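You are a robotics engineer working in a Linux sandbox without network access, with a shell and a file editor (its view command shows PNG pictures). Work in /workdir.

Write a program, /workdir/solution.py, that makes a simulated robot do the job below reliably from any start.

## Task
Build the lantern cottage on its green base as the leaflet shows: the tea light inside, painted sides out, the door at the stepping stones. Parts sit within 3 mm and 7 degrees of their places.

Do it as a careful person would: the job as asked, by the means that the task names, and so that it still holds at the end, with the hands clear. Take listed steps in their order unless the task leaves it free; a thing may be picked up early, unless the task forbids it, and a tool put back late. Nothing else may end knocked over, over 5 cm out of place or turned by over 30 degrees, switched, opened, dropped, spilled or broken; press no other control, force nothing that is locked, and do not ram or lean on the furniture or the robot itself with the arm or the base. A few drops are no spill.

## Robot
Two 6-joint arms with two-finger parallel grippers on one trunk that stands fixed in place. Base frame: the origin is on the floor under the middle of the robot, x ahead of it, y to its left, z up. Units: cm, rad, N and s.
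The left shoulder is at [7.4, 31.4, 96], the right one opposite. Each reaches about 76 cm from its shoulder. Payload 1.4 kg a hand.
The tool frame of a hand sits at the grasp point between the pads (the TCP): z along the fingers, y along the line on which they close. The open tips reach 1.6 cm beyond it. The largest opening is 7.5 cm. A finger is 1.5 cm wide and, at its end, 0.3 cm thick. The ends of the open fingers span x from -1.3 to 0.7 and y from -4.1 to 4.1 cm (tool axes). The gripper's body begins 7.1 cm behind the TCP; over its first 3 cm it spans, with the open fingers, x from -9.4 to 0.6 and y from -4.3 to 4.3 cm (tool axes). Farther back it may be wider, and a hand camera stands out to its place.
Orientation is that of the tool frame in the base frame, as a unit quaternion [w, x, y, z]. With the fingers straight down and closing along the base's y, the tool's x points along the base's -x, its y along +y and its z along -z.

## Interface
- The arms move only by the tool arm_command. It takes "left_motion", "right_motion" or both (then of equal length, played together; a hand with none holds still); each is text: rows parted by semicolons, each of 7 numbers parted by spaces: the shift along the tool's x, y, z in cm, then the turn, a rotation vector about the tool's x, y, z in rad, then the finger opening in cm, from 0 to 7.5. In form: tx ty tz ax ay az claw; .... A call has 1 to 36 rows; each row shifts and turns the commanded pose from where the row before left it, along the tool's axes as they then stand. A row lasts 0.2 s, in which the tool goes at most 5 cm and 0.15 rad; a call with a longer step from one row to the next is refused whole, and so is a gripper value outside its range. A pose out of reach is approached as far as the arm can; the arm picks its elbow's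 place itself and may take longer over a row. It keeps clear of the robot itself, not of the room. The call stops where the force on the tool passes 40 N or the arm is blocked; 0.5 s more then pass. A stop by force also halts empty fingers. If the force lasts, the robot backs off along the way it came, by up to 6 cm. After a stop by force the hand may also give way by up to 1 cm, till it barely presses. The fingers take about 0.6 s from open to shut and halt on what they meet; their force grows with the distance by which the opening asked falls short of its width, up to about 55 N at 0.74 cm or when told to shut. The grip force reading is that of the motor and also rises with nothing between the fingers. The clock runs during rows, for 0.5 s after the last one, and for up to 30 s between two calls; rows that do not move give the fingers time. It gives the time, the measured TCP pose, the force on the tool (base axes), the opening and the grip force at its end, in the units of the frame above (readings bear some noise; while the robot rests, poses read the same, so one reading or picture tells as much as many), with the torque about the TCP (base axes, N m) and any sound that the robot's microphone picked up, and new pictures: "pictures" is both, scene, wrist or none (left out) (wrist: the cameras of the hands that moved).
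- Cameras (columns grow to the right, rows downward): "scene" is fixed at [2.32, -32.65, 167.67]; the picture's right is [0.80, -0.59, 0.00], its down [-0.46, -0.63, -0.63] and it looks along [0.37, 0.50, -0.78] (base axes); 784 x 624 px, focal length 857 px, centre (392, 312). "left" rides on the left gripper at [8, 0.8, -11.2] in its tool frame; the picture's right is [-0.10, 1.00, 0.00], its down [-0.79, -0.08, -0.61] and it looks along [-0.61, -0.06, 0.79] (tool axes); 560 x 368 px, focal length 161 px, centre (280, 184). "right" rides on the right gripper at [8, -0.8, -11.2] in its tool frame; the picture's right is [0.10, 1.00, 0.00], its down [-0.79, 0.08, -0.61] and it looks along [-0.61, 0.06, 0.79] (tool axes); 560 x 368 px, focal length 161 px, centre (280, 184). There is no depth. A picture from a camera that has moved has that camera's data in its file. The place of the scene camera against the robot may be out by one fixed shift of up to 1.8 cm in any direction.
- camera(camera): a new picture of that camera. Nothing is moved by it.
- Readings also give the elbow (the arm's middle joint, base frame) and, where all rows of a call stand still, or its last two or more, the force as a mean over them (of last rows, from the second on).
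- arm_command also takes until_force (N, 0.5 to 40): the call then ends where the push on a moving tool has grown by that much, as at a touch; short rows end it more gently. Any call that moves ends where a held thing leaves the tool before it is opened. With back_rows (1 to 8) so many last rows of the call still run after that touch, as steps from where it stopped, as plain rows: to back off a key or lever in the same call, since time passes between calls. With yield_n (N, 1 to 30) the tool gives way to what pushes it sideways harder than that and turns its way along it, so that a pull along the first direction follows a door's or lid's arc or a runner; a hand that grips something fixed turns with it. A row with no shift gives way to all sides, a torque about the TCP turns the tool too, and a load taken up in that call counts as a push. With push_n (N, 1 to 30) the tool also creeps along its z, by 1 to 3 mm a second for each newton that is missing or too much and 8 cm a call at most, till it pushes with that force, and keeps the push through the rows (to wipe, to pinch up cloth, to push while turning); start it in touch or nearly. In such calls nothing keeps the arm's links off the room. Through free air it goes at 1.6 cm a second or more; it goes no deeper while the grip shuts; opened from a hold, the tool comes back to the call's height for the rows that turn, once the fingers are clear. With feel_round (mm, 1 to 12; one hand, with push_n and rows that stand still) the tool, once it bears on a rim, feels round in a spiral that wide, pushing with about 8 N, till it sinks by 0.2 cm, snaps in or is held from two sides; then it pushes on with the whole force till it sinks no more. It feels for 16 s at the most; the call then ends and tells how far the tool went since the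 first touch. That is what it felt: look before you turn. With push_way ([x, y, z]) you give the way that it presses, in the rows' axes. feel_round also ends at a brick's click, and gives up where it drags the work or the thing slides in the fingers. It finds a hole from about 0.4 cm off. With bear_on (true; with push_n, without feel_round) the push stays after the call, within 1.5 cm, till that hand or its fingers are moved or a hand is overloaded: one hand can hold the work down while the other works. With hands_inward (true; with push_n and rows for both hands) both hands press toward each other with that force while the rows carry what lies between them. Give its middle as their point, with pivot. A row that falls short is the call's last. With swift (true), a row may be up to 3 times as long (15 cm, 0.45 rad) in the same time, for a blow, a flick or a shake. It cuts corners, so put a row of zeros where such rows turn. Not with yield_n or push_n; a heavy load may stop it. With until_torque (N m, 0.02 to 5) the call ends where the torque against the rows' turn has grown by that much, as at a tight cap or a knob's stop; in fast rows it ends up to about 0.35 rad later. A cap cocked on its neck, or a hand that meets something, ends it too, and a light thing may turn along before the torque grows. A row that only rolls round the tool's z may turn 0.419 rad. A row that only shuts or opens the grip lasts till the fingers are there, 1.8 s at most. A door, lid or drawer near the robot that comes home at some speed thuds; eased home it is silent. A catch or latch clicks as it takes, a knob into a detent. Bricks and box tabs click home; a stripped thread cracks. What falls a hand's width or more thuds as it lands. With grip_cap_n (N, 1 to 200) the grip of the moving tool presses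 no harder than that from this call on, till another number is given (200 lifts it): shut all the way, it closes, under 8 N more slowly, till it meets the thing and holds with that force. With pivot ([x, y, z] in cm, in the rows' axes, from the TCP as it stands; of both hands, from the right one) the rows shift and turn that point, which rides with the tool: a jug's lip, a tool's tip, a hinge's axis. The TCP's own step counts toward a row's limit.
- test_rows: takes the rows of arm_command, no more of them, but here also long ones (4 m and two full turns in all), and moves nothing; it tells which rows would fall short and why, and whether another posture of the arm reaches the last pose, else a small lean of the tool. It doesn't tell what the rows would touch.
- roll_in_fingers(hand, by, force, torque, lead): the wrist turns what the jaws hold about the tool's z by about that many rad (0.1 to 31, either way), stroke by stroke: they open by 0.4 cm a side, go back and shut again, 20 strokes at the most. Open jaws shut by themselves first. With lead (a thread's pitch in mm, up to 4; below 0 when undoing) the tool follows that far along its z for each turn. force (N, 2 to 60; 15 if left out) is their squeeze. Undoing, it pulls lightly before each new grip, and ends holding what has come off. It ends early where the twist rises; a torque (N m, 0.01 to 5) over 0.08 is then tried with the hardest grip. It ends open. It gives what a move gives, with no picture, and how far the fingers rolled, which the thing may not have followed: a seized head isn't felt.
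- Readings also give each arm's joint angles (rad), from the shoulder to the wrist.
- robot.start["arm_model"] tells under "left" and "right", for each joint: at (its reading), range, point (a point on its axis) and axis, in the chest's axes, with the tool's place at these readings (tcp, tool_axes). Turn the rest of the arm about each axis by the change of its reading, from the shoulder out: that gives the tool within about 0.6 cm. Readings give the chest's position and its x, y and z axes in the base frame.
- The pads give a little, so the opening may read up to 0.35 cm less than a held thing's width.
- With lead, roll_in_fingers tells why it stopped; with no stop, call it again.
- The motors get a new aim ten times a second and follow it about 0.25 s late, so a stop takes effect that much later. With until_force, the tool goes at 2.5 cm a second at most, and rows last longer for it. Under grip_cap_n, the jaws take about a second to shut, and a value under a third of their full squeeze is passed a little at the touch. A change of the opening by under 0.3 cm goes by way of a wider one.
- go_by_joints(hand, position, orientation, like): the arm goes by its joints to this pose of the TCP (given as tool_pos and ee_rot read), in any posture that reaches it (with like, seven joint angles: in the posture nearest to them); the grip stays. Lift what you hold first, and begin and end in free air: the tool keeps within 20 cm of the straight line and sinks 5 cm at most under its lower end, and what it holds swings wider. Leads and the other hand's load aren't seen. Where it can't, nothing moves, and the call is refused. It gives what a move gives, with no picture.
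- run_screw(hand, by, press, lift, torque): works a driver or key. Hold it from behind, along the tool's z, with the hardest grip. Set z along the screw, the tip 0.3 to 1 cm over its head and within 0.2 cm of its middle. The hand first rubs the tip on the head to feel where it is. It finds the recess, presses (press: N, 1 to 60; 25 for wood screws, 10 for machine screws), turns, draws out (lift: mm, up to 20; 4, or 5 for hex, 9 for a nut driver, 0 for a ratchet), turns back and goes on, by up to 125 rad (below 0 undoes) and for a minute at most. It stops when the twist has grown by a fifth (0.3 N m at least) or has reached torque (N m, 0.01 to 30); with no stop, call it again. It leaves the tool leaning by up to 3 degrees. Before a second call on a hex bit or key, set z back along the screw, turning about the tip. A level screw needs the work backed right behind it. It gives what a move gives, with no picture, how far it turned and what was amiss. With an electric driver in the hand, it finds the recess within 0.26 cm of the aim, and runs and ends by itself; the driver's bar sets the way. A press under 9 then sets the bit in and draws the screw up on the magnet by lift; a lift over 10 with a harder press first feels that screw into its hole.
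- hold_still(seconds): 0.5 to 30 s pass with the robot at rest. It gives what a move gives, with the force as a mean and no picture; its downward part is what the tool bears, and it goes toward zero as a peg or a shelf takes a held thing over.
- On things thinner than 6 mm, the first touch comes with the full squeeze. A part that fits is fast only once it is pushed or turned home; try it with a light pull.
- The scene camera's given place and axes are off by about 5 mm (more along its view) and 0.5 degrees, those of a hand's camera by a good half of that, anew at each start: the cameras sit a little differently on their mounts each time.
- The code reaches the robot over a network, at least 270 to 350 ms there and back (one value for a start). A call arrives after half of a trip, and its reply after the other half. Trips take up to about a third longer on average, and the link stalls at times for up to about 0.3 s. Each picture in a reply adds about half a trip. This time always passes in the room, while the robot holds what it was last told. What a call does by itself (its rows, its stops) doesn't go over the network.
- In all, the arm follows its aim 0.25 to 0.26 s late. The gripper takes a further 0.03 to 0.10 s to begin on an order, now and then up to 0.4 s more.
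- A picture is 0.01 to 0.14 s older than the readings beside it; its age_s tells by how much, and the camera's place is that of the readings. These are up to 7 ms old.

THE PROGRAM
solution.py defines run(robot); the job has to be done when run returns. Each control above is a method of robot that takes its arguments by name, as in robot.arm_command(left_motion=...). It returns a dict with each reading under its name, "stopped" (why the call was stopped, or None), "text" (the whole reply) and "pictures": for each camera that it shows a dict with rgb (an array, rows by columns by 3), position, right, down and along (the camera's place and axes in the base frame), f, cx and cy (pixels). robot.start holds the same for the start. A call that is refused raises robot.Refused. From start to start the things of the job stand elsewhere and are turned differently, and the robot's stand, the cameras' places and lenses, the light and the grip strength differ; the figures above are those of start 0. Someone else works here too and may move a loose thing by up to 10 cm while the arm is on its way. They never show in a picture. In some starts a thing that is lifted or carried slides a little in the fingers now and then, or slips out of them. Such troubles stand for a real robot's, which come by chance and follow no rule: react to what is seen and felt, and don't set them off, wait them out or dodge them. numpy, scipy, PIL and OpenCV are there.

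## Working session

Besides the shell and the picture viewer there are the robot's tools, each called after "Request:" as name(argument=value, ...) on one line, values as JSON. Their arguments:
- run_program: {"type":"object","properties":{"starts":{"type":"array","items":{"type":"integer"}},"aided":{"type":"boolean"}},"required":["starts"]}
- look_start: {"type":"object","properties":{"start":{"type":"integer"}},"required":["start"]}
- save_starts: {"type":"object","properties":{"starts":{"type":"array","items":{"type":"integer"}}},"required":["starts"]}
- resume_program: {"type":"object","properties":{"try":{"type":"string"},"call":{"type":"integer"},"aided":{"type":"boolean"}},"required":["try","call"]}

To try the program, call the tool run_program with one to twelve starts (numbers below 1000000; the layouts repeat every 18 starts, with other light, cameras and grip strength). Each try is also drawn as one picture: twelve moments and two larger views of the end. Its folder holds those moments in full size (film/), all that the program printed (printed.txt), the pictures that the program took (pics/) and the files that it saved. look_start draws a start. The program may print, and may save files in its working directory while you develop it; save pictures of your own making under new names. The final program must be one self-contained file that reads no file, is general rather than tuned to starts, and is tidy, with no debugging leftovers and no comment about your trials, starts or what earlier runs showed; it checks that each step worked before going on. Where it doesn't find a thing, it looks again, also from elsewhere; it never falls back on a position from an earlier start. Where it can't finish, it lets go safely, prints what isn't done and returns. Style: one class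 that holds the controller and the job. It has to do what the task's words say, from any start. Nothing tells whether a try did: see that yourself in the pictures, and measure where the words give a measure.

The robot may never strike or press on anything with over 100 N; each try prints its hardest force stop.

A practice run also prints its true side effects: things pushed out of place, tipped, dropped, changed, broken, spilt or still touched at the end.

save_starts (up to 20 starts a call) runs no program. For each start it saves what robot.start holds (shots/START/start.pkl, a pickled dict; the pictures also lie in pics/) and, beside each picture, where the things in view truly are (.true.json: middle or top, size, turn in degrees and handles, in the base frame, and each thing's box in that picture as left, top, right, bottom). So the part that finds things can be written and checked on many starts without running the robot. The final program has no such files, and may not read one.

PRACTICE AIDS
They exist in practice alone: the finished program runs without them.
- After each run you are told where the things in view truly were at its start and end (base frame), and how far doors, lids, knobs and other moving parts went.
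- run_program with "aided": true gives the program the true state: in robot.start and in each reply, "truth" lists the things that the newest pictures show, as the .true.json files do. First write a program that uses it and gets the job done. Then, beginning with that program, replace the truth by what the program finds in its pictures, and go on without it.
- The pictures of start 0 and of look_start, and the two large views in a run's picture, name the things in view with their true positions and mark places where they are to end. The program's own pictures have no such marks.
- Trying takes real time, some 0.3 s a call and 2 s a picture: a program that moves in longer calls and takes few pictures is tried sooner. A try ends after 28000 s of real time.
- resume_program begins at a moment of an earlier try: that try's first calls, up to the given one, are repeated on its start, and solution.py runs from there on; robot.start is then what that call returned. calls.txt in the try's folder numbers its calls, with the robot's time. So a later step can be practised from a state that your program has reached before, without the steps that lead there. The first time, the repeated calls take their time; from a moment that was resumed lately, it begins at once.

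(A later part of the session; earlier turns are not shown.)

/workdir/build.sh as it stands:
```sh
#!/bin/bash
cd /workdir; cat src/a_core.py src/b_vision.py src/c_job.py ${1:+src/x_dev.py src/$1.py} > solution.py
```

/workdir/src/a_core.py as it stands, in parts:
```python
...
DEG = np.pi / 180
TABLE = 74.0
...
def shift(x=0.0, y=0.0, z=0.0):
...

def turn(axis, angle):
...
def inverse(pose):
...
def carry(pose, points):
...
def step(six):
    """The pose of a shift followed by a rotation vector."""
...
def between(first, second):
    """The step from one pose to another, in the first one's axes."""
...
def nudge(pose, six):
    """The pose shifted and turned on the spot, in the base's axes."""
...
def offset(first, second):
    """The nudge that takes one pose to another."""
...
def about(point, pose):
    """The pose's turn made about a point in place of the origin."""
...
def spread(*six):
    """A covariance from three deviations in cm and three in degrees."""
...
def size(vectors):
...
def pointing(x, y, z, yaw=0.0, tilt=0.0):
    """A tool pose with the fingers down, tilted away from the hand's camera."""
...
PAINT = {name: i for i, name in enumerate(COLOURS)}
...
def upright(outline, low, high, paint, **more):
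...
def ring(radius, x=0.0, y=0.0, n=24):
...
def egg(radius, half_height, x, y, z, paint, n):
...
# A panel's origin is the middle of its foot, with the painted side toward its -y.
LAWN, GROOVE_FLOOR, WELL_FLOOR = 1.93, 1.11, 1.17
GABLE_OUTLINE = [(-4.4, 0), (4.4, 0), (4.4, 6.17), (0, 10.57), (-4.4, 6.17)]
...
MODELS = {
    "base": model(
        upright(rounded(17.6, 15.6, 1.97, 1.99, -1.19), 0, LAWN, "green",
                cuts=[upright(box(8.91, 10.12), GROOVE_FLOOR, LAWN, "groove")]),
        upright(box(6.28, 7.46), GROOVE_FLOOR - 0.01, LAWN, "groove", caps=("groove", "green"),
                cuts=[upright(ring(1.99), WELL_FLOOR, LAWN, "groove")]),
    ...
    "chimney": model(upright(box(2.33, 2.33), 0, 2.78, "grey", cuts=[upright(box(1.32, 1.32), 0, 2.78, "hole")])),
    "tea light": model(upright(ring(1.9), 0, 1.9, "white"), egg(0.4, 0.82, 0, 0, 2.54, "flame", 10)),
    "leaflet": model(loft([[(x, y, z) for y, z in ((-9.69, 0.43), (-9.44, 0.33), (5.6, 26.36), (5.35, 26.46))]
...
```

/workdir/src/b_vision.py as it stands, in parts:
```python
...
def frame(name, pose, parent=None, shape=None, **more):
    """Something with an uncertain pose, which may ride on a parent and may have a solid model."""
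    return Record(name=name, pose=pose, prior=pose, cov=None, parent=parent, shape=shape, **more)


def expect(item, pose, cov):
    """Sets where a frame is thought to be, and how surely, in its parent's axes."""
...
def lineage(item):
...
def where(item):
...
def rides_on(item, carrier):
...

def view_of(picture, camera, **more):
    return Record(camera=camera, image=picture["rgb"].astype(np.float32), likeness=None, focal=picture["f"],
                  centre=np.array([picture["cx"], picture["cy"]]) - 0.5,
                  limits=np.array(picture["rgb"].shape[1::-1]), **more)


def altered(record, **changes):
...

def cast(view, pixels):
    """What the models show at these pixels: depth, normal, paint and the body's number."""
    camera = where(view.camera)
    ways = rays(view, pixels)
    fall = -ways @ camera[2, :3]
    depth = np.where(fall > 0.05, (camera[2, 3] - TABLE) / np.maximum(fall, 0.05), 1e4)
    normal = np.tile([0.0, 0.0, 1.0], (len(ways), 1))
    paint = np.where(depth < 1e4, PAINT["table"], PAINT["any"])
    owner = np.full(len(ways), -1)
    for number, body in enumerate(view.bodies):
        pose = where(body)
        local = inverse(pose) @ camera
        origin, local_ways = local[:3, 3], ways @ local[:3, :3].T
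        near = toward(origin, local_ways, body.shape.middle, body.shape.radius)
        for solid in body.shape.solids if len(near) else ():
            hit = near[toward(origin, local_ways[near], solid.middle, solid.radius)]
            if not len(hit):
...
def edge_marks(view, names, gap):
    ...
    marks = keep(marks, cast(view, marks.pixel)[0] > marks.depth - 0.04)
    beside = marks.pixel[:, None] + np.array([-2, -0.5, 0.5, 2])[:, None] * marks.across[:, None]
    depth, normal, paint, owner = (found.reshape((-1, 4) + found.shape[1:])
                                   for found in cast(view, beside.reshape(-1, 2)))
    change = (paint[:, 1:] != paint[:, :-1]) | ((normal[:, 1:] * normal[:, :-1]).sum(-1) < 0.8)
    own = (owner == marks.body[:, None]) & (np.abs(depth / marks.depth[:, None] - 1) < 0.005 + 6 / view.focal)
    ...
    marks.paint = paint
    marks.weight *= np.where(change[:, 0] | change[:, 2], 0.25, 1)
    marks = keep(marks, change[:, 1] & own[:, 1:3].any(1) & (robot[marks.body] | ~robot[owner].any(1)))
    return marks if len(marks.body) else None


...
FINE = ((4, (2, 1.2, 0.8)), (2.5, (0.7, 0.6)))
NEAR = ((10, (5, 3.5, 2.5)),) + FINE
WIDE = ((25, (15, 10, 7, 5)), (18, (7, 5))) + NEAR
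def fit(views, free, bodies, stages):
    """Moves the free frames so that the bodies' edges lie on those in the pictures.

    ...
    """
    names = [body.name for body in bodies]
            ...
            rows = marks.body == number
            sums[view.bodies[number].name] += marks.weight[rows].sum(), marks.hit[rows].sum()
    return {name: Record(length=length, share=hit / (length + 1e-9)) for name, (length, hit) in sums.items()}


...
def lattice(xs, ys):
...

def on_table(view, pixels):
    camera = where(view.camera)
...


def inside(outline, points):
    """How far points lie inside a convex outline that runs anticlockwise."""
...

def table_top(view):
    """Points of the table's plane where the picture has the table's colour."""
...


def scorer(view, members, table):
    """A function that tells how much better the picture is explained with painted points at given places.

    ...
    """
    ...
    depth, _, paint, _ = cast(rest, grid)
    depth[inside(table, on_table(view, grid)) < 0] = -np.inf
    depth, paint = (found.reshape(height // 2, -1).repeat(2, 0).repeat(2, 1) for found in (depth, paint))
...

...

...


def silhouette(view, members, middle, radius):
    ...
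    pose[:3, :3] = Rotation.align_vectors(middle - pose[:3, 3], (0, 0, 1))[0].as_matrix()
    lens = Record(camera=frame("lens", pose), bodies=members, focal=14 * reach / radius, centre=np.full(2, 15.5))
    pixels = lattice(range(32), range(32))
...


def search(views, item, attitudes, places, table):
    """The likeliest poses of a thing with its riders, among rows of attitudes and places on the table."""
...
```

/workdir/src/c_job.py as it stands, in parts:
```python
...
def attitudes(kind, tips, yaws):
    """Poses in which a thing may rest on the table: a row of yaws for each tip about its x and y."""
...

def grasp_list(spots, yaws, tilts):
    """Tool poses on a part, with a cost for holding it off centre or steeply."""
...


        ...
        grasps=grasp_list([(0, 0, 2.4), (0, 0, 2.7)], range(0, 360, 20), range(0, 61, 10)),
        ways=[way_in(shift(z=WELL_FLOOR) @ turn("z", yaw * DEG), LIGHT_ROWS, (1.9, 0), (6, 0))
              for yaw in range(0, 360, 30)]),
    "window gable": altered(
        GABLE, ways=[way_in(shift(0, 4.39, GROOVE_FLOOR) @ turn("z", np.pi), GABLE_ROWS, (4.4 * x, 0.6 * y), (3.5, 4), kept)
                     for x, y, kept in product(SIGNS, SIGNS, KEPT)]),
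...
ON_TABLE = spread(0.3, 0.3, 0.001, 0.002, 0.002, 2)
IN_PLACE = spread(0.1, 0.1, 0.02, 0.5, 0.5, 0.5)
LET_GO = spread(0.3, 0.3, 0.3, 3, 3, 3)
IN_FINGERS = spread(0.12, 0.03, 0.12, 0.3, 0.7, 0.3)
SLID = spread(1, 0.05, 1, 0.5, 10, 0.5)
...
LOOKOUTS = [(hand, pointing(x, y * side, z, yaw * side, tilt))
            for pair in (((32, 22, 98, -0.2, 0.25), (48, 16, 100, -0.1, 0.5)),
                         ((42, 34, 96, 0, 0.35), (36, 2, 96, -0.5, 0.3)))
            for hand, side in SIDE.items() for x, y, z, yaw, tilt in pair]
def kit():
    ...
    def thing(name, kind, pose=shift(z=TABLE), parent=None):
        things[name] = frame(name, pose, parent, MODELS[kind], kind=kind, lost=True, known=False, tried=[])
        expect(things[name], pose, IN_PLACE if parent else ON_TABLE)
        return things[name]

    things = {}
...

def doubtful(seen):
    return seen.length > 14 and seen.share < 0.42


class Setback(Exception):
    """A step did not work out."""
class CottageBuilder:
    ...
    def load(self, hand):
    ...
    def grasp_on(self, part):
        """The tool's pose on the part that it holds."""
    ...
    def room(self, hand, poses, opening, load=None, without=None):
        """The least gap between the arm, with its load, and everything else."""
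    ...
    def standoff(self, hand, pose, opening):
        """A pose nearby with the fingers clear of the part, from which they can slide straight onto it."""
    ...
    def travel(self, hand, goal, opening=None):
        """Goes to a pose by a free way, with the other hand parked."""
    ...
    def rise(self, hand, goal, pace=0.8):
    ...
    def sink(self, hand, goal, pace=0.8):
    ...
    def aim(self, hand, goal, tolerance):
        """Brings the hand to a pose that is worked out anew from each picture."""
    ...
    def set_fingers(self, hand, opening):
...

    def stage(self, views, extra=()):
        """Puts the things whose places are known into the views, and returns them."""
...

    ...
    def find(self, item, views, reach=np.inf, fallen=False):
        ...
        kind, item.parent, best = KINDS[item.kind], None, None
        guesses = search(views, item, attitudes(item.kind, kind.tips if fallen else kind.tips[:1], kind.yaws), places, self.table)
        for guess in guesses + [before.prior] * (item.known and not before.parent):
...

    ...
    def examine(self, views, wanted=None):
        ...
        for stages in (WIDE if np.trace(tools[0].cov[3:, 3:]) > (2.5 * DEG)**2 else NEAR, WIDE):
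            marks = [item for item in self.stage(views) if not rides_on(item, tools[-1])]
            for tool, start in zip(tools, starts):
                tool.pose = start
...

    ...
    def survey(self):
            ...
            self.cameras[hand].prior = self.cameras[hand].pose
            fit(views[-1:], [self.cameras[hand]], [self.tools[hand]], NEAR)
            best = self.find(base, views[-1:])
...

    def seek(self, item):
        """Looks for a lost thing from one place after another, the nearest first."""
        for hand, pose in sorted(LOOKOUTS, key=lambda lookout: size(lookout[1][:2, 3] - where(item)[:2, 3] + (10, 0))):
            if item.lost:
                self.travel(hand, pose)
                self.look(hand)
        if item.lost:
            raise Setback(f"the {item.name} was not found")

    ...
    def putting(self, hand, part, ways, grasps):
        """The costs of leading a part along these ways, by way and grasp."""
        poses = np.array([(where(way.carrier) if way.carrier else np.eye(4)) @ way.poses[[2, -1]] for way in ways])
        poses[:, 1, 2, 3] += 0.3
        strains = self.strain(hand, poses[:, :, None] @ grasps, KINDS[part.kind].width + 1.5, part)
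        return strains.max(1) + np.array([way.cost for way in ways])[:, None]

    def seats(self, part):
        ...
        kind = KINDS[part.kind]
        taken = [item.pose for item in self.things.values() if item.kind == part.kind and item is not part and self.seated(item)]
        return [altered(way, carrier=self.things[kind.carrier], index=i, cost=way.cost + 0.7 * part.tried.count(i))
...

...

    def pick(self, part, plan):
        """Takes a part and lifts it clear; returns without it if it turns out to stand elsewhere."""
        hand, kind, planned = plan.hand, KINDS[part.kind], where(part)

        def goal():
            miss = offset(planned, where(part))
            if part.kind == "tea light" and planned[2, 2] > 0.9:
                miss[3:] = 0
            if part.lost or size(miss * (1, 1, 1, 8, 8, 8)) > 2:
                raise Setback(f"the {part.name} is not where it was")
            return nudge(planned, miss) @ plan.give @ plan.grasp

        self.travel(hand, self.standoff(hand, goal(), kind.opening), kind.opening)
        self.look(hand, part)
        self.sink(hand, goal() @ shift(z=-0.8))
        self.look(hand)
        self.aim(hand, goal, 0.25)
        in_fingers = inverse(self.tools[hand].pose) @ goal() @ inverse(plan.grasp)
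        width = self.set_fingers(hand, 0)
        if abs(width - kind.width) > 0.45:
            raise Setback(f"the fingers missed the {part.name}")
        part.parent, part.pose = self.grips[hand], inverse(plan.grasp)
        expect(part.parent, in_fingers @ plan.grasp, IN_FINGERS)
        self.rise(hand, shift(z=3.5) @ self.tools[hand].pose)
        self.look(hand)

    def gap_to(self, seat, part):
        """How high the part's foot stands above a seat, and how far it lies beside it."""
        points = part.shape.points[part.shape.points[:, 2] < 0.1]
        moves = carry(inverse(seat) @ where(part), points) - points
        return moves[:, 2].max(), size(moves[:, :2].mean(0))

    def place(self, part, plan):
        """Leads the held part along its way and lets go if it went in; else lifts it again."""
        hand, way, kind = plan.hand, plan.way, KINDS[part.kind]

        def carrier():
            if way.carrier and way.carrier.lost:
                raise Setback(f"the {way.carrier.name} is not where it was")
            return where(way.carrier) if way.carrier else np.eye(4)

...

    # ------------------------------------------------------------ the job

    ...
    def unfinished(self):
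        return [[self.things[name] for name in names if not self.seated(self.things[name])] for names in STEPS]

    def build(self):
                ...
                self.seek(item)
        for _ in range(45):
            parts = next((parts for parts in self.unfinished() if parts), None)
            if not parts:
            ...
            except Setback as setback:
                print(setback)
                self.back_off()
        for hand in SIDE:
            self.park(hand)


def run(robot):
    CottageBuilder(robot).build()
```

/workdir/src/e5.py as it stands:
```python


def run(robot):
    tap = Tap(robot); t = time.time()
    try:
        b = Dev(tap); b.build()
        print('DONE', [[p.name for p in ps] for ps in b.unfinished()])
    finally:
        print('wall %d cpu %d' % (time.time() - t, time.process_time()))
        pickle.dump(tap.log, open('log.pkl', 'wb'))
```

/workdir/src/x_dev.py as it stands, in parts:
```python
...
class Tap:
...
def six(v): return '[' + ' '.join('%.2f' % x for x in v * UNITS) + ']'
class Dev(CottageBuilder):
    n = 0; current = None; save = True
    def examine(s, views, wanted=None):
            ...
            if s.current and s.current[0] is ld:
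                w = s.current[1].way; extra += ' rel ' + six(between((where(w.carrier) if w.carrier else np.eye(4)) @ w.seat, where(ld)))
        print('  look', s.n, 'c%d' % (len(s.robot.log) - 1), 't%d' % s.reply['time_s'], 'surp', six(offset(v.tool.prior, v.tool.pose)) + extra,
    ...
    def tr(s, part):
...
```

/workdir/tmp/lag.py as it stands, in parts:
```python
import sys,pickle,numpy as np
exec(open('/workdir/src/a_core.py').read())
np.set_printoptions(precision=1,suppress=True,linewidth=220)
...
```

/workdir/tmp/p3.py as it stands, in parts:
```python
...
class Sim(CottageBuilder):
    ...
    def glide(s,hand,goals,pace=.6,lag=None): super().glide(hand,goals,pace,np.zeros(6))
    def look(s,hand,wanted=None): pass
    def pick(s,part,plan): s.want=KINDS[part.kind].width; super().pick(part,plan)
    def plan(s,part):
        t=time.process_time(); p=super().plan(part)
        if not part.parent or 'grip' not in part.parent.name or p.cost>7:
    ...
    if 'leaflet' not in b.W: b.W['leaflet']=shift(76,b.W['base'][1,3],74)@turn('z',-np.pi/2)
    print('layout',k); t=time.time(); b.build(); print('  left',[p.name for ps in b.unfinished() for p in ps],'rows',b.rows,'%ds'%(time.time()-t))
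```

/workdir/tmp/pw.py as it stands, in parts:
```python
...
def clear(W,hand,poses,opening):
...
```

```bash
cd /workdir; python - <<'E'
p='src/a_core.py'; s=open(p).read()
s=s.replace("LAWN, GROOVE_FLOOR, WELL_FLOOR = 1.93, 1.11, 1.17","LAWN, FLOOR = 1.95, 1.17")
s=s.replace("GROOVE_FLOOR","FLOOR").replace("WELL_FLOOR","FLOOR")
s=s.replace('upright(ring(1.9), 0, 1.9, "white"), egg(0.4, 0.82, 0, 0, 2.54, "flame", 10)','upright(ring(1.9), 0, 1.97, "white"), egg(0.4, 0.85, 0, 0, 2.64, "flame", 10)')
open(p,'w').write(s)

p='src/b_vision.py'; s=open(p).read()
s=s.replace('''    return Record(name=name, pose=pose, prior=pose, cov=None, parent=parent, shape=shape, **more)''','''    return Record(name=name, pose=pose, prior=pose, cov=None, parent=parent, shape=shape, lost=False, **more)''')
s=s.replace('''def view_of(''','''def missing(item):
    return any(link.lost for link in lineage(item))


def view_of(''')
a=s.index("def on_table("); b=s.index("def table_top(")
blk=s[a:b]; s=s[:a]+s[b:]
s=s.replace("def cast(view, pixels):",blk+"def cast(view, pixels):")
s=s.replace('''    paint = np.where(depth < 1e4, PAINT["table"], PAINT["any"])
''','''    paint = np.where(inside(view.table, on_table(view, pixels)) > 0, PAINT["table"], PAINT["any"])
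''')
s=s.replace('''    marks.weight *= np.where(change[:, 0] | change[:, 2], 0.25, 1)
''','''    marks.weight *= np.where(change[:, 0] | change[:, 2], 0.25, 1)
    marks.sure = np.where((paint == PAINT["any"]).any(1), 0.25, 1)
''')
s=s.replace('''marks.weight[rows].sum(), marks.hit[rows].sum()''','''marks.weight[rows] @ marks.sure[rows], marks.hit[rows] @ marks.sure[rows]''')
s=s.replace("def scorer(view, members, table):","def scorer(view, members):").replace("inside(table, on_table(view, grid))","inside(view.table, on_table(view, grid))")
s=s.replace("def search(views, item, attitudes, places, table):","def search(views, item, attitudes, places):").replace("scorer(view, members, table)","scorer(view, members)")
s=s.replace('''lens = Record(camera=frame("lens", pose), bodies=members,''','''lens = altered(view, camera=frame("lens", pose), bodies=members,''')
open(p,'w').write(s)

p='src/c_job.py'; s=open(p).read()
s=s.replace("GROOVE_FLOOR","FLOOR").replace("WELL_FLOOR","FLOOR")
a=s.index("def grasp_list("); b=s.index("STEPS = ")
s=s[:a]+'''def grasp_list(spots, yaws, tilts, reach=0.0):
    """Tool poses that put a point of the pads on spots of a part, with a cost for holding it off centre or steeply."""
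    x, y, z, yaw, tilt = np.array([(*spot, yaw, tilt) for spot in spots for yaw in yaws for tilt in tilts], float).T
    return Record(poses=pointing(x, y, z, yaw * DEG, tilt * DEG) @ shift(z=-reach),
                  costs=((tilt - 15) / 35)**2 + (np.hypot(x, y) / 1.5)**2)


def gives(leans=(0,), twists=(0,), axis="x", height=0.0):
    """Small turns that a part can make where it stands as the fingers shut, with their costs."""
    lean, twist = np.array(list(product(leans, twists)), float).T
    return Record(poses=about((0, 0, height), turn(axis, lean * DEG) @ turn("z", twist * DEG)),
                  costs=(lean / 6.5)**2 + (twist / 13)**2)


def way_in(seat, rows, corner=(0, 0), tips=(0, 0), kept=0.0, hook=1):
    """The poses by which a part is led to a seat, tipped so that one corner of its foot goes first.

    A row holds the corner's offsets along x and y toward the sides that guide it, and its height.
    The part hovers at the first row and is checked at the next two. The others sink the corner and
    slide it against those sides. There the part is righted, but for a share of its lean that is kept.
    """
    sides = np.sign(corner)

    def pose(x, y, z, tilt=1.0, lean=1.0):
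        tip = turn("y", sides[0] * tips[0] * DEG * tilt) @ turn("x", -sides[1] * tips[1] * DEG * lean)
        return seat @ shift(*(hook * sides * (x, y)), z) @ about((*corner, 0), tip)

    hover, stage, start, *catch = (pose(*row) for row in rows)
    low = rows[-1][2]
    return Record(seat=seat, hover=hover, stage=stage, start=start, catch=np.array(catch), cost=(2.5 * kept)**2,
                  righting=np.array([pose(0.1, 0.1, low + 0.15, 0), pose(0.05, 0.05, low, 0, kept)]),
                  end=pose(0, 0, -0.25, 0, kept), corner=np.array([[*corner, 0.0]]), sides=hook * sides)


PANEL_ROWS = [(-1.6, -1.45, 4), (-1.2, -1.45, 1.6), (-0.75, -0.95, 1.15), (-0.4, -0.55, 0.55), (0.7, 0.7, 0.15)]
DOOR_ROWS = [(-0.7, 1.8, 4), (-0.8, 1.3, 1.7), (-0.55, 0.55, 1.35), (-0.5, -0.55, 1.1), (-0.35, -0.4, 0.4), (0.7, 0.8, 0.15)]
LIGHT_ROWS = [(-1.5, 0, 4), (-1.5, 0, 1.6), (-0.9, 0, 1.15), (-0.5, 0, 0.5), (0.7, 0, 0.15)]
CHIMNEY_ROWS = [(-0.9, -0.9, 4), (-0.9, -0.9, 2), (-0.45, -0.45, 1.5), (-0.25, -0.25, 0.9), (0.3, 0.3, 0.6)]
ROOF_ROWS = [(0, 0, 4), (0, 0, 1.9), (0, 0, 1.05), (0, 0, 0.3)]
TABLE_ROWS = [(0, 0, 4), (0, 0, 1.5), (0, 0, 0.6), (0, 0, 0.2)]

SIGNS = (-1, 1)
KEPT = (0, 0.4, 0.56)
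TILTS = range(-40, 71, 10)
ALL_ROUND = range(0, 360, 15)
THING = Record(yaws=ALL_ROUND, tips=[(0, 0)], twins=[0])
PANEL = altered(THING, width=1.2, opening=4.5, carrier="base", depth=0.8,
                tips=[(0, 0), (90, 0), (-90, 0), (0, 90), (0, -90)], gives=gives((0, -5, 5, -10, 10, -14, 14)))
GABLE = altered(PANEL, grasps=grasp_list([(0, 0, 8.3), (0, 0, 7.2), (-1.5, 0, 6.9), (1.5, 0, 6.9)], (0, 180), TILTS))
KINDS = {
    "base": THING,
    "stand": THING,
    "leaflet": altered(THING, yaws=range(-120, -59, 6)),
    "tea light": Record(
        width=3.8, opening=7, carrier="base", depth=0.8, gives=gives(),
        yaws=range(0, 360, 60), tips=[(0, 0), (90, 0)], twins=range(0, 360, 2),
        grasps=grasp_list([(0, 0, 1.5), (0, 0, 1.7)], range(0, 360, 20), range(0, 61, 10), 1.0),
        ways=[way_in(shift(z=FLOOR) @ turn("z", yaw * DEG), LIGHT_ROWS, (1.9, 0), (10, 0)) for yaw in range(0, 360, 30)]),
    "window gable": altered(
        GABLE, ways=[way_in(shift(0, 4.39, FLOOR) @ turn("z", np.pi), PANEL_ROWS, (4.4 * x, 0.6 * y), (3.5, 10), kept)
                     for x, y, kept in product(SIGNS, SIGNS, KEPT)]),
    "door gable": altered(
        GABLE, ways=[way_in(shift(0, -4.39, FLOOR), DOOR_ROWS, (4.4 * x, -0.6), (3.5, 10), kept)
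                     for x, kept in product(SIGNS, KEPT)]),
    "wall": altered(
        PANEL, grasps=grasp_list([(x, 0, 4.9) for x in (-1.2, 0, 1.2)], (0, 180), TILTS),
        ways=[way_in(shift(3.8 * x, 0, FLOOR) @ turn("z", x * np.pi / 2), PANEL_ROWS, (3.75 * x, 0.6 * y), (-0.7, 10), kept)
              for x, y, kept in product(SIGNS, SIGNS, KEPT)]),
    "roof": altered(
        THING, width=1.34, opening=4.5, carrier="base", depth=0.62, tips=[(0, 0), (90, 0), (-90, 0)],
        gives=gives((0, -9, 9, -18, 18), (0, -15, 15), "y", 7),
        grasps=grasp_list([(0, y, 7.95) for y in (-1.5, 0, 1.5)], (90, 270), TILTS),
        ways=[way_in(shift(z=5.75), ROOF_ROWS)]),
    "chimney": Record(
        width=2.33, opening=5.5, carrier="roof", depth=1.1, gives=gives(twists=(0, -12, 12, -24, 24)),
        yaws=range(0, 180, 36), tips=[(0, 0), (90, 0)], twins=range(0, 360, 90),
        grasps=grasp_list([(0, 0, 2.0), (0, 0, 2.4)], range(0, 360, 90), range(-20, 61, 10)),
        ways=[way_in(shift(0, 3.59, 7.79) @ turn("z", yaw * DEG), CHIMNEY_ROWS, (0.66 * x, 0.66 * y), (9, 9), hook=-1)
              for yaw, x, y in product(range(0, 360, 90), SIGNS, SIGNS)]),
}
'''+s[b:]
s=s.replace('''        things[name] = frame(name, pose, parent, MODELS[kind], kind=kind, lost=True, known=False, tried=[])
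        expect(things[name], pose, IN_PLACE if parent else ON_TABLE)
        return things[name]
''','''        things[name] = frame(name, pose, parent, MODELS[kind], kind=kind, known=False, placed=False, tried=[])
        things[name].lost = not parent
        expect(things[name], pose, IN_PLACE if parent else ON_TABLE)
        return things[name]
''')
s=s.replace('''def doubtful(seen):
    return seen.length > 14 and seen.share < 0.42
''','''def doubtful(item, seen):
    """Whether too little of a thing's edges was found; paper and what stands in the house show theirs poorly."""
    if item.placed or item.kind == "leaflet":
        return seen.length > 60 and seen.share < 0.25
    return seen.length > 14 and seen.share < 0.42
''')
a=s.index("    def stage("); b=s.index("    def look(")
s=s[:a]+'''    def stage(self, views, sought=None):
        """Puts the things whose places are known into the views, and returns them."""
        things = [item for item in self.things.values() if not missing(item) or (rides_on(item, sought) and not item.lost) or item is sought]
        for view in views:
            view.bodies, view.table = view.hands + things, self.table
        return things

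    def places(self, margin):
        """Points on the table, at least that far from its edge."""
        grid = lattice(np.arange(15.0, 90), np.arange(-60.0, 75))
        return grid[inside(self.table, grid) > margin]

    def find(self, item, views, reach=np.inf, fallen=False):
        """Searches the views for a thing on the table, with what stands on it; tells how well it was seen."""
        members = [other for other in self.stage(views, item) if rides_on(other, item)]
        before, last = altered(item), where(item)
        places = self.places(1)
        places = places[size(places - last[:2, 3]) < reach]
        kind, item.parent, best = KINDS[item.kind], None, None
        guesses = search(views, item, attitudes(item.kind, kind.tips if fallen else kind.tips[:1], kind.yaws), places)
        for guess in guesses + [before.prior] * (item.known and not before.parent):
            expect(item, guess, spread(3, 3, 2, 4, 4, 10) if item.kind == "base" else spread(2, 2, 0.2, 1, 1, 10))
            seen = fit(views, [item], members, WIDE if item.shape.radius > 10 else NEAR).values()
            merit = sum(one.length * (one.share - 0.6) for one in seen) - 1.5
            if merit > (best.merit if best else 0) and all(one.share > 0.5 for one in seen if one.length > 30):
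                twins = turn("z", np.array(kind.twins) * DEG)
                twin = twins[np.einsum("aij,ij->a", (item.pose @ twins)[:, :3, :3], last[:3, :3]).argmax()]
                level = nudge(guess, offset(guess, item.pose) * (1, 1, 0, 0, 0, 1))
                best = Record(merit=merit, pose=item.pose @ twin, level=level @ twin)
        if best:
            expect(item, best.level, ON_TABLE)
            item.pose, item.lost, item.placed = best.pose, False, False
            for member in members:
                member.known = True
        else:
            vars(item).update(vars(before))
        return best

    def follow(self, item, views):
        """Fits a thing that may not be quite where it was; tells whether that went well."""
        before = altered(item)
        members = [other for other in self.stage(views, item) if rides_on(other, item)]
        expect(item, item.pose, LET_GO if item.parent else 9 * ON_TABLE)
        seen = fit(views, [item], members, NEAR)[item.name]
        good = seen.length > 14 and seen.share > 0.62
        if good or not (item.lost or doubtful(item, seen)):
            expect(item, item.pose, IN_PLACE if item.parent else ON_TABLE)
            item.lost = False
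        else:
            vars(item).update(vars(before), lost=True)
        return good

    def review(self, item, views, urgent):
        """Looks for a thing where it was, then around there, and if it is urgent, on the whole table."""
        was_lost = item.lost
        if not item.known:
            self.find(item, views)
        elif not self.follow(item, views):
            if not item.parent and (urgent or not was_lost):
                self.find(item, views, 13)
            if item.lost and urgent:
                self.find(item, views, fallen=True)

    def examine(self, views, wanted=None):
        """Corrects the poses of the hands and the things by the views; tells how well each thing was seen."""
        tools = [view.tool for view in views]
        held = self.load(tools[-1].name)
        urgent = [item.name for item in lineage(wanted)] if wanted else []
        starts = [tool.pose for tool in tools]
        for stages in (WIDE if np.trace(tools[0].cov[3:, 3:]) > (2.5 * DEG)**2 else NEAR, WIDE):
            marks = [item for item in self.stage(views) if item is not held and item is not wanted]
            for tool, start in zip(tools, starts):
                tool.pose = start
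            seen = fit(views, tools, marks, stages)
            strays = [item.name for item in marks if doubtful(item, seen[item.name])]
            if len(strays) < sum(one.length > 14 for one in seen.values()) / 2 or stages is WIDE:
                break
        for item in self.things.values():
            if (item.lost or item.name in strays + urgent) and not (item.parent and missing(item.parent)):
                self.review(item, views, item.name in urgent)
        if held:
            self.check_grip(held, views)
        things = self.stage(views)
        free = [item for item in things if not any(item.parent is grip for grip in self.grips.values())]
        seen = fit(views, tools + free + ([held.parent] if held else []), things, FINE)
        for item in free:
            if not item.placed:
                item.prior = item.pose
        for tool in tools:
            self.errors[tool.name].append((tool.reading, offset(tool.reading, tool.pose)))
        return seen

    def check_grip(self, part, views):
        """Finds how the part lies between the pads, along which it may have slid."""
        grip = part.parent
        self.stage(views)
        best, prior = None, grip.prior
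        for cov, stages in ((IN_FINGERS, FINE), (9 * IN_FINGERS, NEAR), (SLID, WIDE)):
            expect(grip, prior, cov)
            seen = fit(views, [grip], [part], stages)[part.name]
            merit = seen.length * (seen.share - 0.4)
            if not best or merit > best.merit + 2 + 0.06 * seen.length:
                best = Record(merit=merit, pose=grip.pose, slid=bool(best))
            if seen.share > 0.8:
                break
        expect(grip, step(between(np.eye(4), best.pose) * (1, 0, 1, 0, 1, 0)) if best.slid else prior, IN_FINGERS)
        grip.pose = best.pose

'''+s[b:]
s=s.replace('''        for hand, pose in sorted(LOOKOUTS, key=lambda lookout: size(lookout[1][:2, 3] - where(item)[:2, 3] + (10, 0))):
            if item.lost:
                self.travel(hand, pose)
                self.look(hand)
        if item.lost:
''','''        for hand, pose in sorted(LOOKOUTS, key=lambda lookout: size(lookout[1][:2, 3] - where(item)[:2, 3] + (10, 0))):
            if missing(item):
                self.travel(hand, pose)
                self.look(hand, item)
        if missing(item):
''')
s=s.replace("            fit(views[-1:], [self.cameras[hand]]","            self.stage(views)\n            fit(views[-1:], [self.cameras[hand]]")
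s=s.replace('''        poses = np.array([(where(way.carrier) if way.carrier else np.eye(4)) @ way.poses[[2, -1]] for way in ways])
        poses[:, 1, 2, 3] += 0.3
''','''        poses = np.array([(where(way.carrier) if way.carrier else np.eye(4)) @ [way.start, shift(z=0.3) @ way.righting[0], shift(z=0.3) @ way.end]
                          for way in ways])
''')
s=s.replace('''if item.kind == part.kind and item is not part and self.seated(item)]''','''if item.kind == part.kind and item is not part and item.placed]''')
a=s.index("    def pick("); b=s.index("    # ------------------------------------------------------------ the job")
s=s[:a]+'''    def pick(self, part, plan):
        """Takes a part and lifts it clear."""
        hand, kind, planned = plan.hand, KINDS[part.kind], where(part)

        def goal():
            if missing(part) or size(offset(planned, where(part)) * (1, 1, 1, 8, 8, 8)) > 2:
                raise Setback(f"the {part.name} is not where it was")
            return where(part) @ plan.give @ plan.grasp

        self.travel(hand, self.standoff(hand, goal(), kind.opening), kind.opening)
        self.look(hand, part)
        self.sink(hand, goal() @ shift(z=-0.8))
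        self.look(hand)
        self.aim(hand, goal, 0.3)
        width = self.set_fingers(hand, 0)
        if abs(width - kind.width) > 0.45:
            raise Setback(f"the fingers missed the {part.name}")
        in_fingers = between(self.tools[hand].pose, goal()) * (1, 0, 1, 0, 1, 0)
        part.parent, part.pose, part.placed = self.grips[hand], inverse(plan.grasp), False
        expect(part.parent, step(in_fingers), IN_FINGERS)
        self.rise(hand, shift(z=3.5) @ self.tools[hand].pose)
        self.look(hand)

    def lead_in(self, hand, part, way, goals):
        """Slides the part's low corner against the sides that guide it and rights it; tells whether it caught."""
        self.glide(hand, goals(way.start), 0.3)
        self.look(hand)
        self.glide(hand, goals(way.catch), 0.25)
        for _ in range(4):
            self.look(hand)
            seat = where(way.carrier) @ way.seat
            miss = (carry(inverse(seat) @ where(part), way.corner) - way.corner)[0]
            short = np.where(way.sides, way.sides * miss[:2] < -0.17, np.abs(miss[:2]) > 0.2)
            if (way.sides * miss[:2]).max() > 0.4:
                return False
            if not short.any() and miss[2] < KINDS[part.kind].depth - 0.08:
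                self.glide(hand, goals(way.righting), 0.25)
                return True
            push = np.r_[short * (0.3 * way.sides - miss[:2]), -0.25 * (miss[2] > KINDS[part.kind].depth - 0.15)]
            self.glide(hand, shift(*seat[:3, :3] @ push) @ self.tools[hand].pose, 0.25)
        return False

    def sunk(self, part, way):
        """Whether the held part's whole foot is down in its seat."""
        foot = part.shape.points[part.shape.points[:, 2] < 0.1]
        moves = carry(inverse(where(way.carrier) @ way.seat) @ where(part), foot) - foot
        return moves[:, 2].max() < 0.7 * KINDS[part.kind].depth and size(moves[:, :2].mean(0)) < 0.45

    def place(self, part, plan):
        """Leads the held part along its way and lets go if it went in; else lifts it again."""
        hand, way = plan.hand, plan.way

        def goals(poses):
            if way.carrier and missing(way.carrier):
                raise Setback(f"the {way.carrier.name} is not where it was")
            return (where(way.carrier) if way.carrier else np.eye(4)) @ poses @ self.grasp_on(part)

        self.travel(hand, goals(way.hover))
        self.look(hand, way.carrier)
        self.sink(hand, goals(way.stage))
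        self.look(hand)
        if way.sides.any():
            caught = self.lead_in(hand, part, way, goals)
        else:
            self.aim(hand, lambda: goals(way.start), 0.14 if way.carrier else 0.4)
            self.glide(hand, goals(way.catch), 0.25)
            caught = True
        if caught:
            self.sink(hand, goals(way.end), 0.3)
            self.look(hand)
            if not way.carrier or self.sunk(part, way):
                return self.release(hand, part, way)
        part.tried.append(way.index)
        self.rise(hand, shift(z=3) @ self.tools[hand].pose)

    def release(self, hand, part, way):
        """Opens the fingers, draws them off and sees where the part has come to rest."""
        width, pose = KINDS[part.kind].width, self.tools[hand].pose
        opening = next((width + more for more in (3, 2.2) if self.room(hand, pose, width + more) > 0.7), width + 1.5)
        part.parent = way.carrier
        expect(part, way.seat, LET_GO if way.carrier else ON_TABLE)
        self.set_fingers(hand, opening)
        self.rise(hand, self.standoff(hand, pose, opening))
        self.look(hand, part)
        part.placed = bool(way.carrier) and self.seated(part)
        if part.placed:
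            expect(part, way.seat, IN_PLACE)

    def seated(self, part):
        kind = KINDS[part.kind]
        if missing(part) or part.parent is not self.things[kind.carrier]:
            return False
        misses = between(np.array([way.seat for way in kind.ways]), part.pose)
        misses[:, 5] *= part.kind != "tea light"
        return bool(((size(misses[:, :3]) < 0.35) & (size(misses[:, 3:]) < 6 * DEG)).any())

'''+s[b:]
s=s.replace("            if item.lost:\n                self.seek(item)\n        plan","            if missing(item):\n                self.seek(item)\n        plan")
s=s.replace("if not self.seated(self.things[name])] for names","if not self.things[name].placed] for names")
s=s.replace("kind.yaws), places, self.table)","kind.yaws), places)")
s=s.replace('''        for _ in range(45):
            parts''','''        setbacks = 0
        for _ in range(60):
            if setbacks > 8:
                break
            parts''').replace('''                print(setback)
''','''                print(setback)
                setbacks += 1
''')
open(p,'w').write(s)

p='src/x_dev.py'; s=open(p).read()
a=s.index("    def gap_to(")
s=s[:a]+'''    repeats = 1
    def lead_in(s, hand, part, way, goals):
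        s.n0 = s.n; ok = super().lead_in(hand, part, way, goals); print('   caught', ok, 'looks', s.n - s.n0); s.tr(part)
        if not ok: s.stats.setdefault(part.name, []).append('x')
        return ok
    def sunk(s, part, way):
        ok = super().sunk(part, way); print('   sunk', ok); s.tr(part)
        s.stats.setdefault(part.name, []).append('OK' if ok else 'high')
        return ok and s.stats[part.name].count('OK') >= s.repeats
    def back_off(s):
        s.stats.setdefault('setbacks', []).append(LAST[0]); super().back_off()


LOG = None; LAST = ['']; say = print
def print(*a):
    LAST[0] = ' '.join(map(str, a))
    if LOG: say(*a, file=LOG, flush=True)
    else: say(*a)
'''
s=s.replace("n = 0; current = None; save = True","n = 0; current = None; save = True; stats = {}")
s=s.replace('''w = s.current[1].way; extra += ' rel ' + six(between((where(w.carrier) if w.carrier else np.eye(4)) @ w.seat, where(ld)))''',
'''w = s.current[1].way; R = inverse((where(w.carrier) if w.carrier else np.eye(4)) @ w.seat) @ where(ld); c = (carry(R, w.corner) - w.corner)[0]
                c[:2] *= np.where(w.sides, w.sides, 1); h = v.tool.name
                extra += ' rel ' + six(np.r_[c, between(np.eye(4), R)[3:]]) + ' lag ' + six(offset(v.tool.reading, s.command[h]))''')
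open(p,'w').write(s)
open('src/e5.py','w').write('''

def run(robot):
    global LOG
    LOG = open('dev.txt', 'w'); tap = Tap(robot); t = time.time(); b = Dev(tap)
    try:
        b.build()
    except Exception:
        print(traceback.format_exc()); say(traceback.format_exc()[-300:])
    finally:
        say('left', [p.name for ps in b.unfinished() for p in ps], {k: ' '.join(v) for k, v in b.stats.items()}, 'wall %d cpu %d' % (time.time() - t, time.process_time()))
        pickle.dump(tap.log, open('log.pkl', 'wb'))
''')
open('src/e6.py','w').write(open('src/e5.py').read()+'\nDev.repeats = 2\n')
p='tmp/p3.py'; s=open(p).read()
s=s.replace("    def look(s,hand,wanted=None): pass\n","    def look(s,hand,wanted=None): pass\n    def lead_in(s,hand,part,way,goals):\n        s.glide(hand,goals(np.r_[[way.start],way.catch,way.righting])); return True\n")
s=s.replace("    print('layout',k)","    b.__class__=Sim; print('layout',k)")
open(p,'w').write(s)
E
python tmp/s2.py runs/008_start3 2>&1 | tail -3 | cut -c1-250
cat > tmp/fmt.sh <<'E'
cat tmp/o1.txt tmp/o2.txt | sed 's/give \[0. 0. 0.\]//; s/ [0-9.]*s$//' | uniq | awk '/^layout/{printf "\n%s:", $0; next} {gsub(/^ +/,""); printf " | %s", $0}' | sed 's/window gable/WG/g; s/door gable/DG/g; s/first wall/W1/g; s/second wall/W2/g; s/tea light/TL/g; s/ left/ L/g; s/ right/ R/g; s/way None/TABLE/g; s/ way [0-9]*//g' | cut -c1-330
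E
(timeout 550 python tmp/p3.py 0 1 2 3 4 5 6 7 8 > tmp/o1.txt 2>&1 & timeout 550 python tmp/p3.py 9 10 11 12 13 14 15 16 17 > tmp/o2.txt 2>&1; wait); bash tmp/fmt.sh
```

```text
  look 4 c-1 t10 surp [-0.05 -0.19 0.19 -0.11 -1.35 -1.63] base 1096 0.87, leaflet 198 0.90, window gable's stand 408 0.84, window gable 147 0.83, first wall 248 0.82, door gable's stand 463 0.87, door gable 326 0.92, second wall 258 0.88, roof 612 0
_start3 base 0.5 0 | leafle 0.8 0 | window 0.5 0 | first  0.4 0 | door g 0.5 0 | second 0.6 0 | roof 0.7 -1 | tea li 0.3 0 | chimne 0.4 -3 table [ 31. -29.] [92. 48.] 28s

layout 0: | TL L 2.2  | WG R 1.5 give [5. 0. 0.] | W1 L 0.9 give [5. 0. 0.] | W2 L 0.0  | W1 R 5.1 TABLE  | W1 L 0.0  | DG L 1.3 give [5. 0. 0.] | roof L 5.0 TABLE  | roof L 0.0  | chimney R 5.0 give [ 0.  0. 12.] | L [] rows 926
layout 1: | TL L 3.9  | WG R 11.7 TABLE give [10.  0.  0.] | WG R 7.6 TABLE  | WG R 2.6  | W1 R 3.0  | W2 L 0.5  | W1 R 5.8 TABLE  | W1 L 0.5  | DG L 2.8 give [5. 0. 0.] | roof L 0.5  | chimney L 2.1  | L [] rows 897
layout 2: | TL L 2.1  | WG L 2.5 give [5. 0. 0.] | W1 L 0.6  | W2 L 0.4  | W1 L 1.4 give [5. 0. 0.] | DG L 0.6 give [5. 0. 0.] | roof L 0.5  | chimney R 1.4  | L [] rows 702
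layout 3: | TL R 3.3  | WG R 6.3 give [10.  0.  0.] | W1 R 1.3  | W2 L 1.4  | W2 R 10.8 TABLE give [5. 0. 0.] | W2 R 8.4 TABLE  | W2 L 3.4  | DG R 4.3 give [5. 0. 0.] | roof L 6.3 TABLE  | roof L 1.2  | chimney R 0.9  | L [] rows 865
layout 4: | TL R 7.9 TABLE  | TL L 2.9  | WG R 8.9 TABLE  | WG L 3.9  | W1 R 3.3  | W2 L 0.5  | W1 R 3.3  | DG L 0.9 give [5. 0. 0.] | roof L 11.2 TABLE give [ -1.18   8.95 -14.97] | roof L 0.2  | chimney R 6.6 TABLE  | chimney L 0.7  | L [] rows 1111
layout 5: | TL L 3.3  | WG R 1.2  | W1 L 5.6 give [14.  0.  0.] | W2 L 0.0  | W1 L 5.7 give [14.  0.  0.] | DG L 3.3 give [5. 0. 0.] | roof L 5.0 TABLE  | roof L 0.0  | chimney R 1.4  | L [] rows 796
layout 6: | TL L 2.8  | WG R 6.7 give [5. 0. 0.] | W1 R 1.0  | W2 L 0.2  | W1 R 10.4 TABLE  | W1 R 10.2 TABLE  | W1 R 5.2  | DG L 1.4 give [5. 0. 0.] | roof L 4.8  | chimney R 6.6 TABLE  | chimney L 0.8  | L [] rows 1018
layout 7: | TL L 2.8  | WG R 0.3  | W1 R 3.0  | W2 L 0.1  | W1 R 5.2 TABLE  | W1 R 0.2  | DG L 7.4 TABLE  | DG L 7.3 TABLE  | DG L 2.3  | roof L 0.2  | chimney R 0.6  | L [] rows 954
layout 8: | TL L 2.1  | WG L 2.5 give [5. 0. 0.] | W1 L 2.6 give [5. 0. 0.] | W2 L 0.7  | W1 R 5.6 TABLE  | W1 L 0.5  | DG L 2.8 give [10.  0.  0.] | roof L 0.2  | chimney L 115.9 give [  0.   0. -12.] | the chimney is out of reach | chimney L 115.9 give [  0.   0. -12.] | the chimney is out of reach | chimney L 115.9 give [  0.
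layout 9: | TL R 3.9  | WG R 9.5 TABLE give [5. 0. 0.] | WG R 8.3 TABLE  | WG L 3.3  | W1 R 0.8  | W2 L 0.5  | W1 R 1.1  | DG L 2.1 give [5. 0. 0.] | roof L 1.8 give [ 0.  0. 15.] | chimney L 1.7  | L [] rows 794
layout 10: | TL R 2.1  | WG R 0.6  | W1 R 0.1  | W2 L 0.4  | DG L 6.2 TABLE  | DG L 0.7  | roof L 5.2 TABLE  | roof L 0.2  | chimney R 1.4 give [ 0.  0. 12.] | L [] rows 932
layout 11: | TL L 2.1  | WG L 6.8 give [10.  0.  0.] | W1 L 0.5  | W2 L 0.5  | DG L 0.2  | roof L 0.0  | chimney L 0.5  | L [] rows 605
layout 12: | TL L 2.8  | WG L 2.3  | W1 L 1.0  | W2 L 0.2  | W1 L 1.0  | DG L 0.7 give [5. 0. 0.] | roof L 0.0  | chimney L 0.5  | L [] rows 739
layout 13: | TL L 3.4  | WG R 10.8 TABLE give [5. 0. 0.] | WG R 8.1 TABLE  | WG L 3.1  | W1 L 4.1  | W2 L 0.5  | W1 L 4.1  | DG L 1.0 give [5. 0. 0.] | roof L 0.2  | chimney L 0.7  | L [] rows 797
layout 14: | TL R 4.2  | WG R 6.0 TABLE  | WG R 0.5  | W1 R 2.8  | W2 L 0.7  | W1 R 8.1 TABLE  | W1 L 2.0  | DG L 0.0  | roof L 0.7  | chimney L 0.8  | L [] rows 856
layout 15: | TL R 2.1  | WG R 0.7 give [5. 0. 0.] | W1 R 0.0  | W2 L 3.7  | W2 L 3.8  | DG L 8.0 TABLE give [5. 0. 0.] | DG R 0.5  | roof R 2.3 give [  0.   0. -15.] | chimney R 0.4  | L [] rows 769
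layout 16: | TL L 2.1  | WG R 5.1  | W1 R 0.5  | W2 L 0.0  | W1 R 5.5 TABLE  | W1 R 0.5  | DG L 0.6 give [5. 0. 0.] | roof L 1.3  | chimney L 0.8  | L [] rows 848
layout 17: | TL L 2.1  | WG R 2.3 give [5. 0. 0.] | W1 L 4.1 give [5. 0. 0.] | W2 L 0.4  | W1 L 4.6 give [10.  0.  0.] | DG L 3.8 give [10.  0.  0.] | roof L 2.0  | chimney L 0.7  | L [] rows 689
```

```bash
cd /workdir && ls && wc -l src/*.py && cat build.sh && cat src/e5.py src/e6.py
```

```text
build.sh
dev
pics
runs
shots
solution.py
src
start0
tmp
  318 src/a_core.py
  363 src/b_vision.py
  743 src/c_job.py
   78 src/e2.py
   98 src/e3.py
   13 src/e4.py
   12 src/e5.py
   14 src/e6.py
   99 src/x_dev.py
 1738 total
#!/bin/bash
cd /workdir; cat src/a_core.py src/b_vision.py src/c_job.py ${1:+src/x_dev.py src/$1.py} > solution.py


def run(robot):
    global LOG
    LOG = open('dev.txt', 'w'); tap = Tap(robot); t = time.time(); b = Dev(tap)
    try:
        b.build()
    except Exception:
        print(traceback.format_exc()); say(traceback.format_exc()[-300:])
    finally:
        say('left', [p.name for ps in b.unfinished() for p in ps], {k: ' '.join(v) for k, v in b.stats.items()}, 'wall %d cpu %d' % (time.time() - t, time.process_time()))
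        pickle.dump(tap.log, open('log.pkl', 'wb'))


def run(robot):
    global LOG
    LOG = open('dev.txt', 'w'); tap = Tap(robot); t = time.time(); b = Dev(tap)
    try:
        b.build()
    except Exception:
        print(traceback.format_exc()); say(traceback.format_exc()[-300:])
    finally:
        say('left', [p.name for ps in b.unfinished() for p in ps], {k: ' '.join(v) for k, v in b.stats.items()}, 'wall %d cpu %d' % (time.time() - t, time.process_time()))
        pickle.dump(tap.log, open('log.pkl', 'wb'))

Dev.repeats = 2
```

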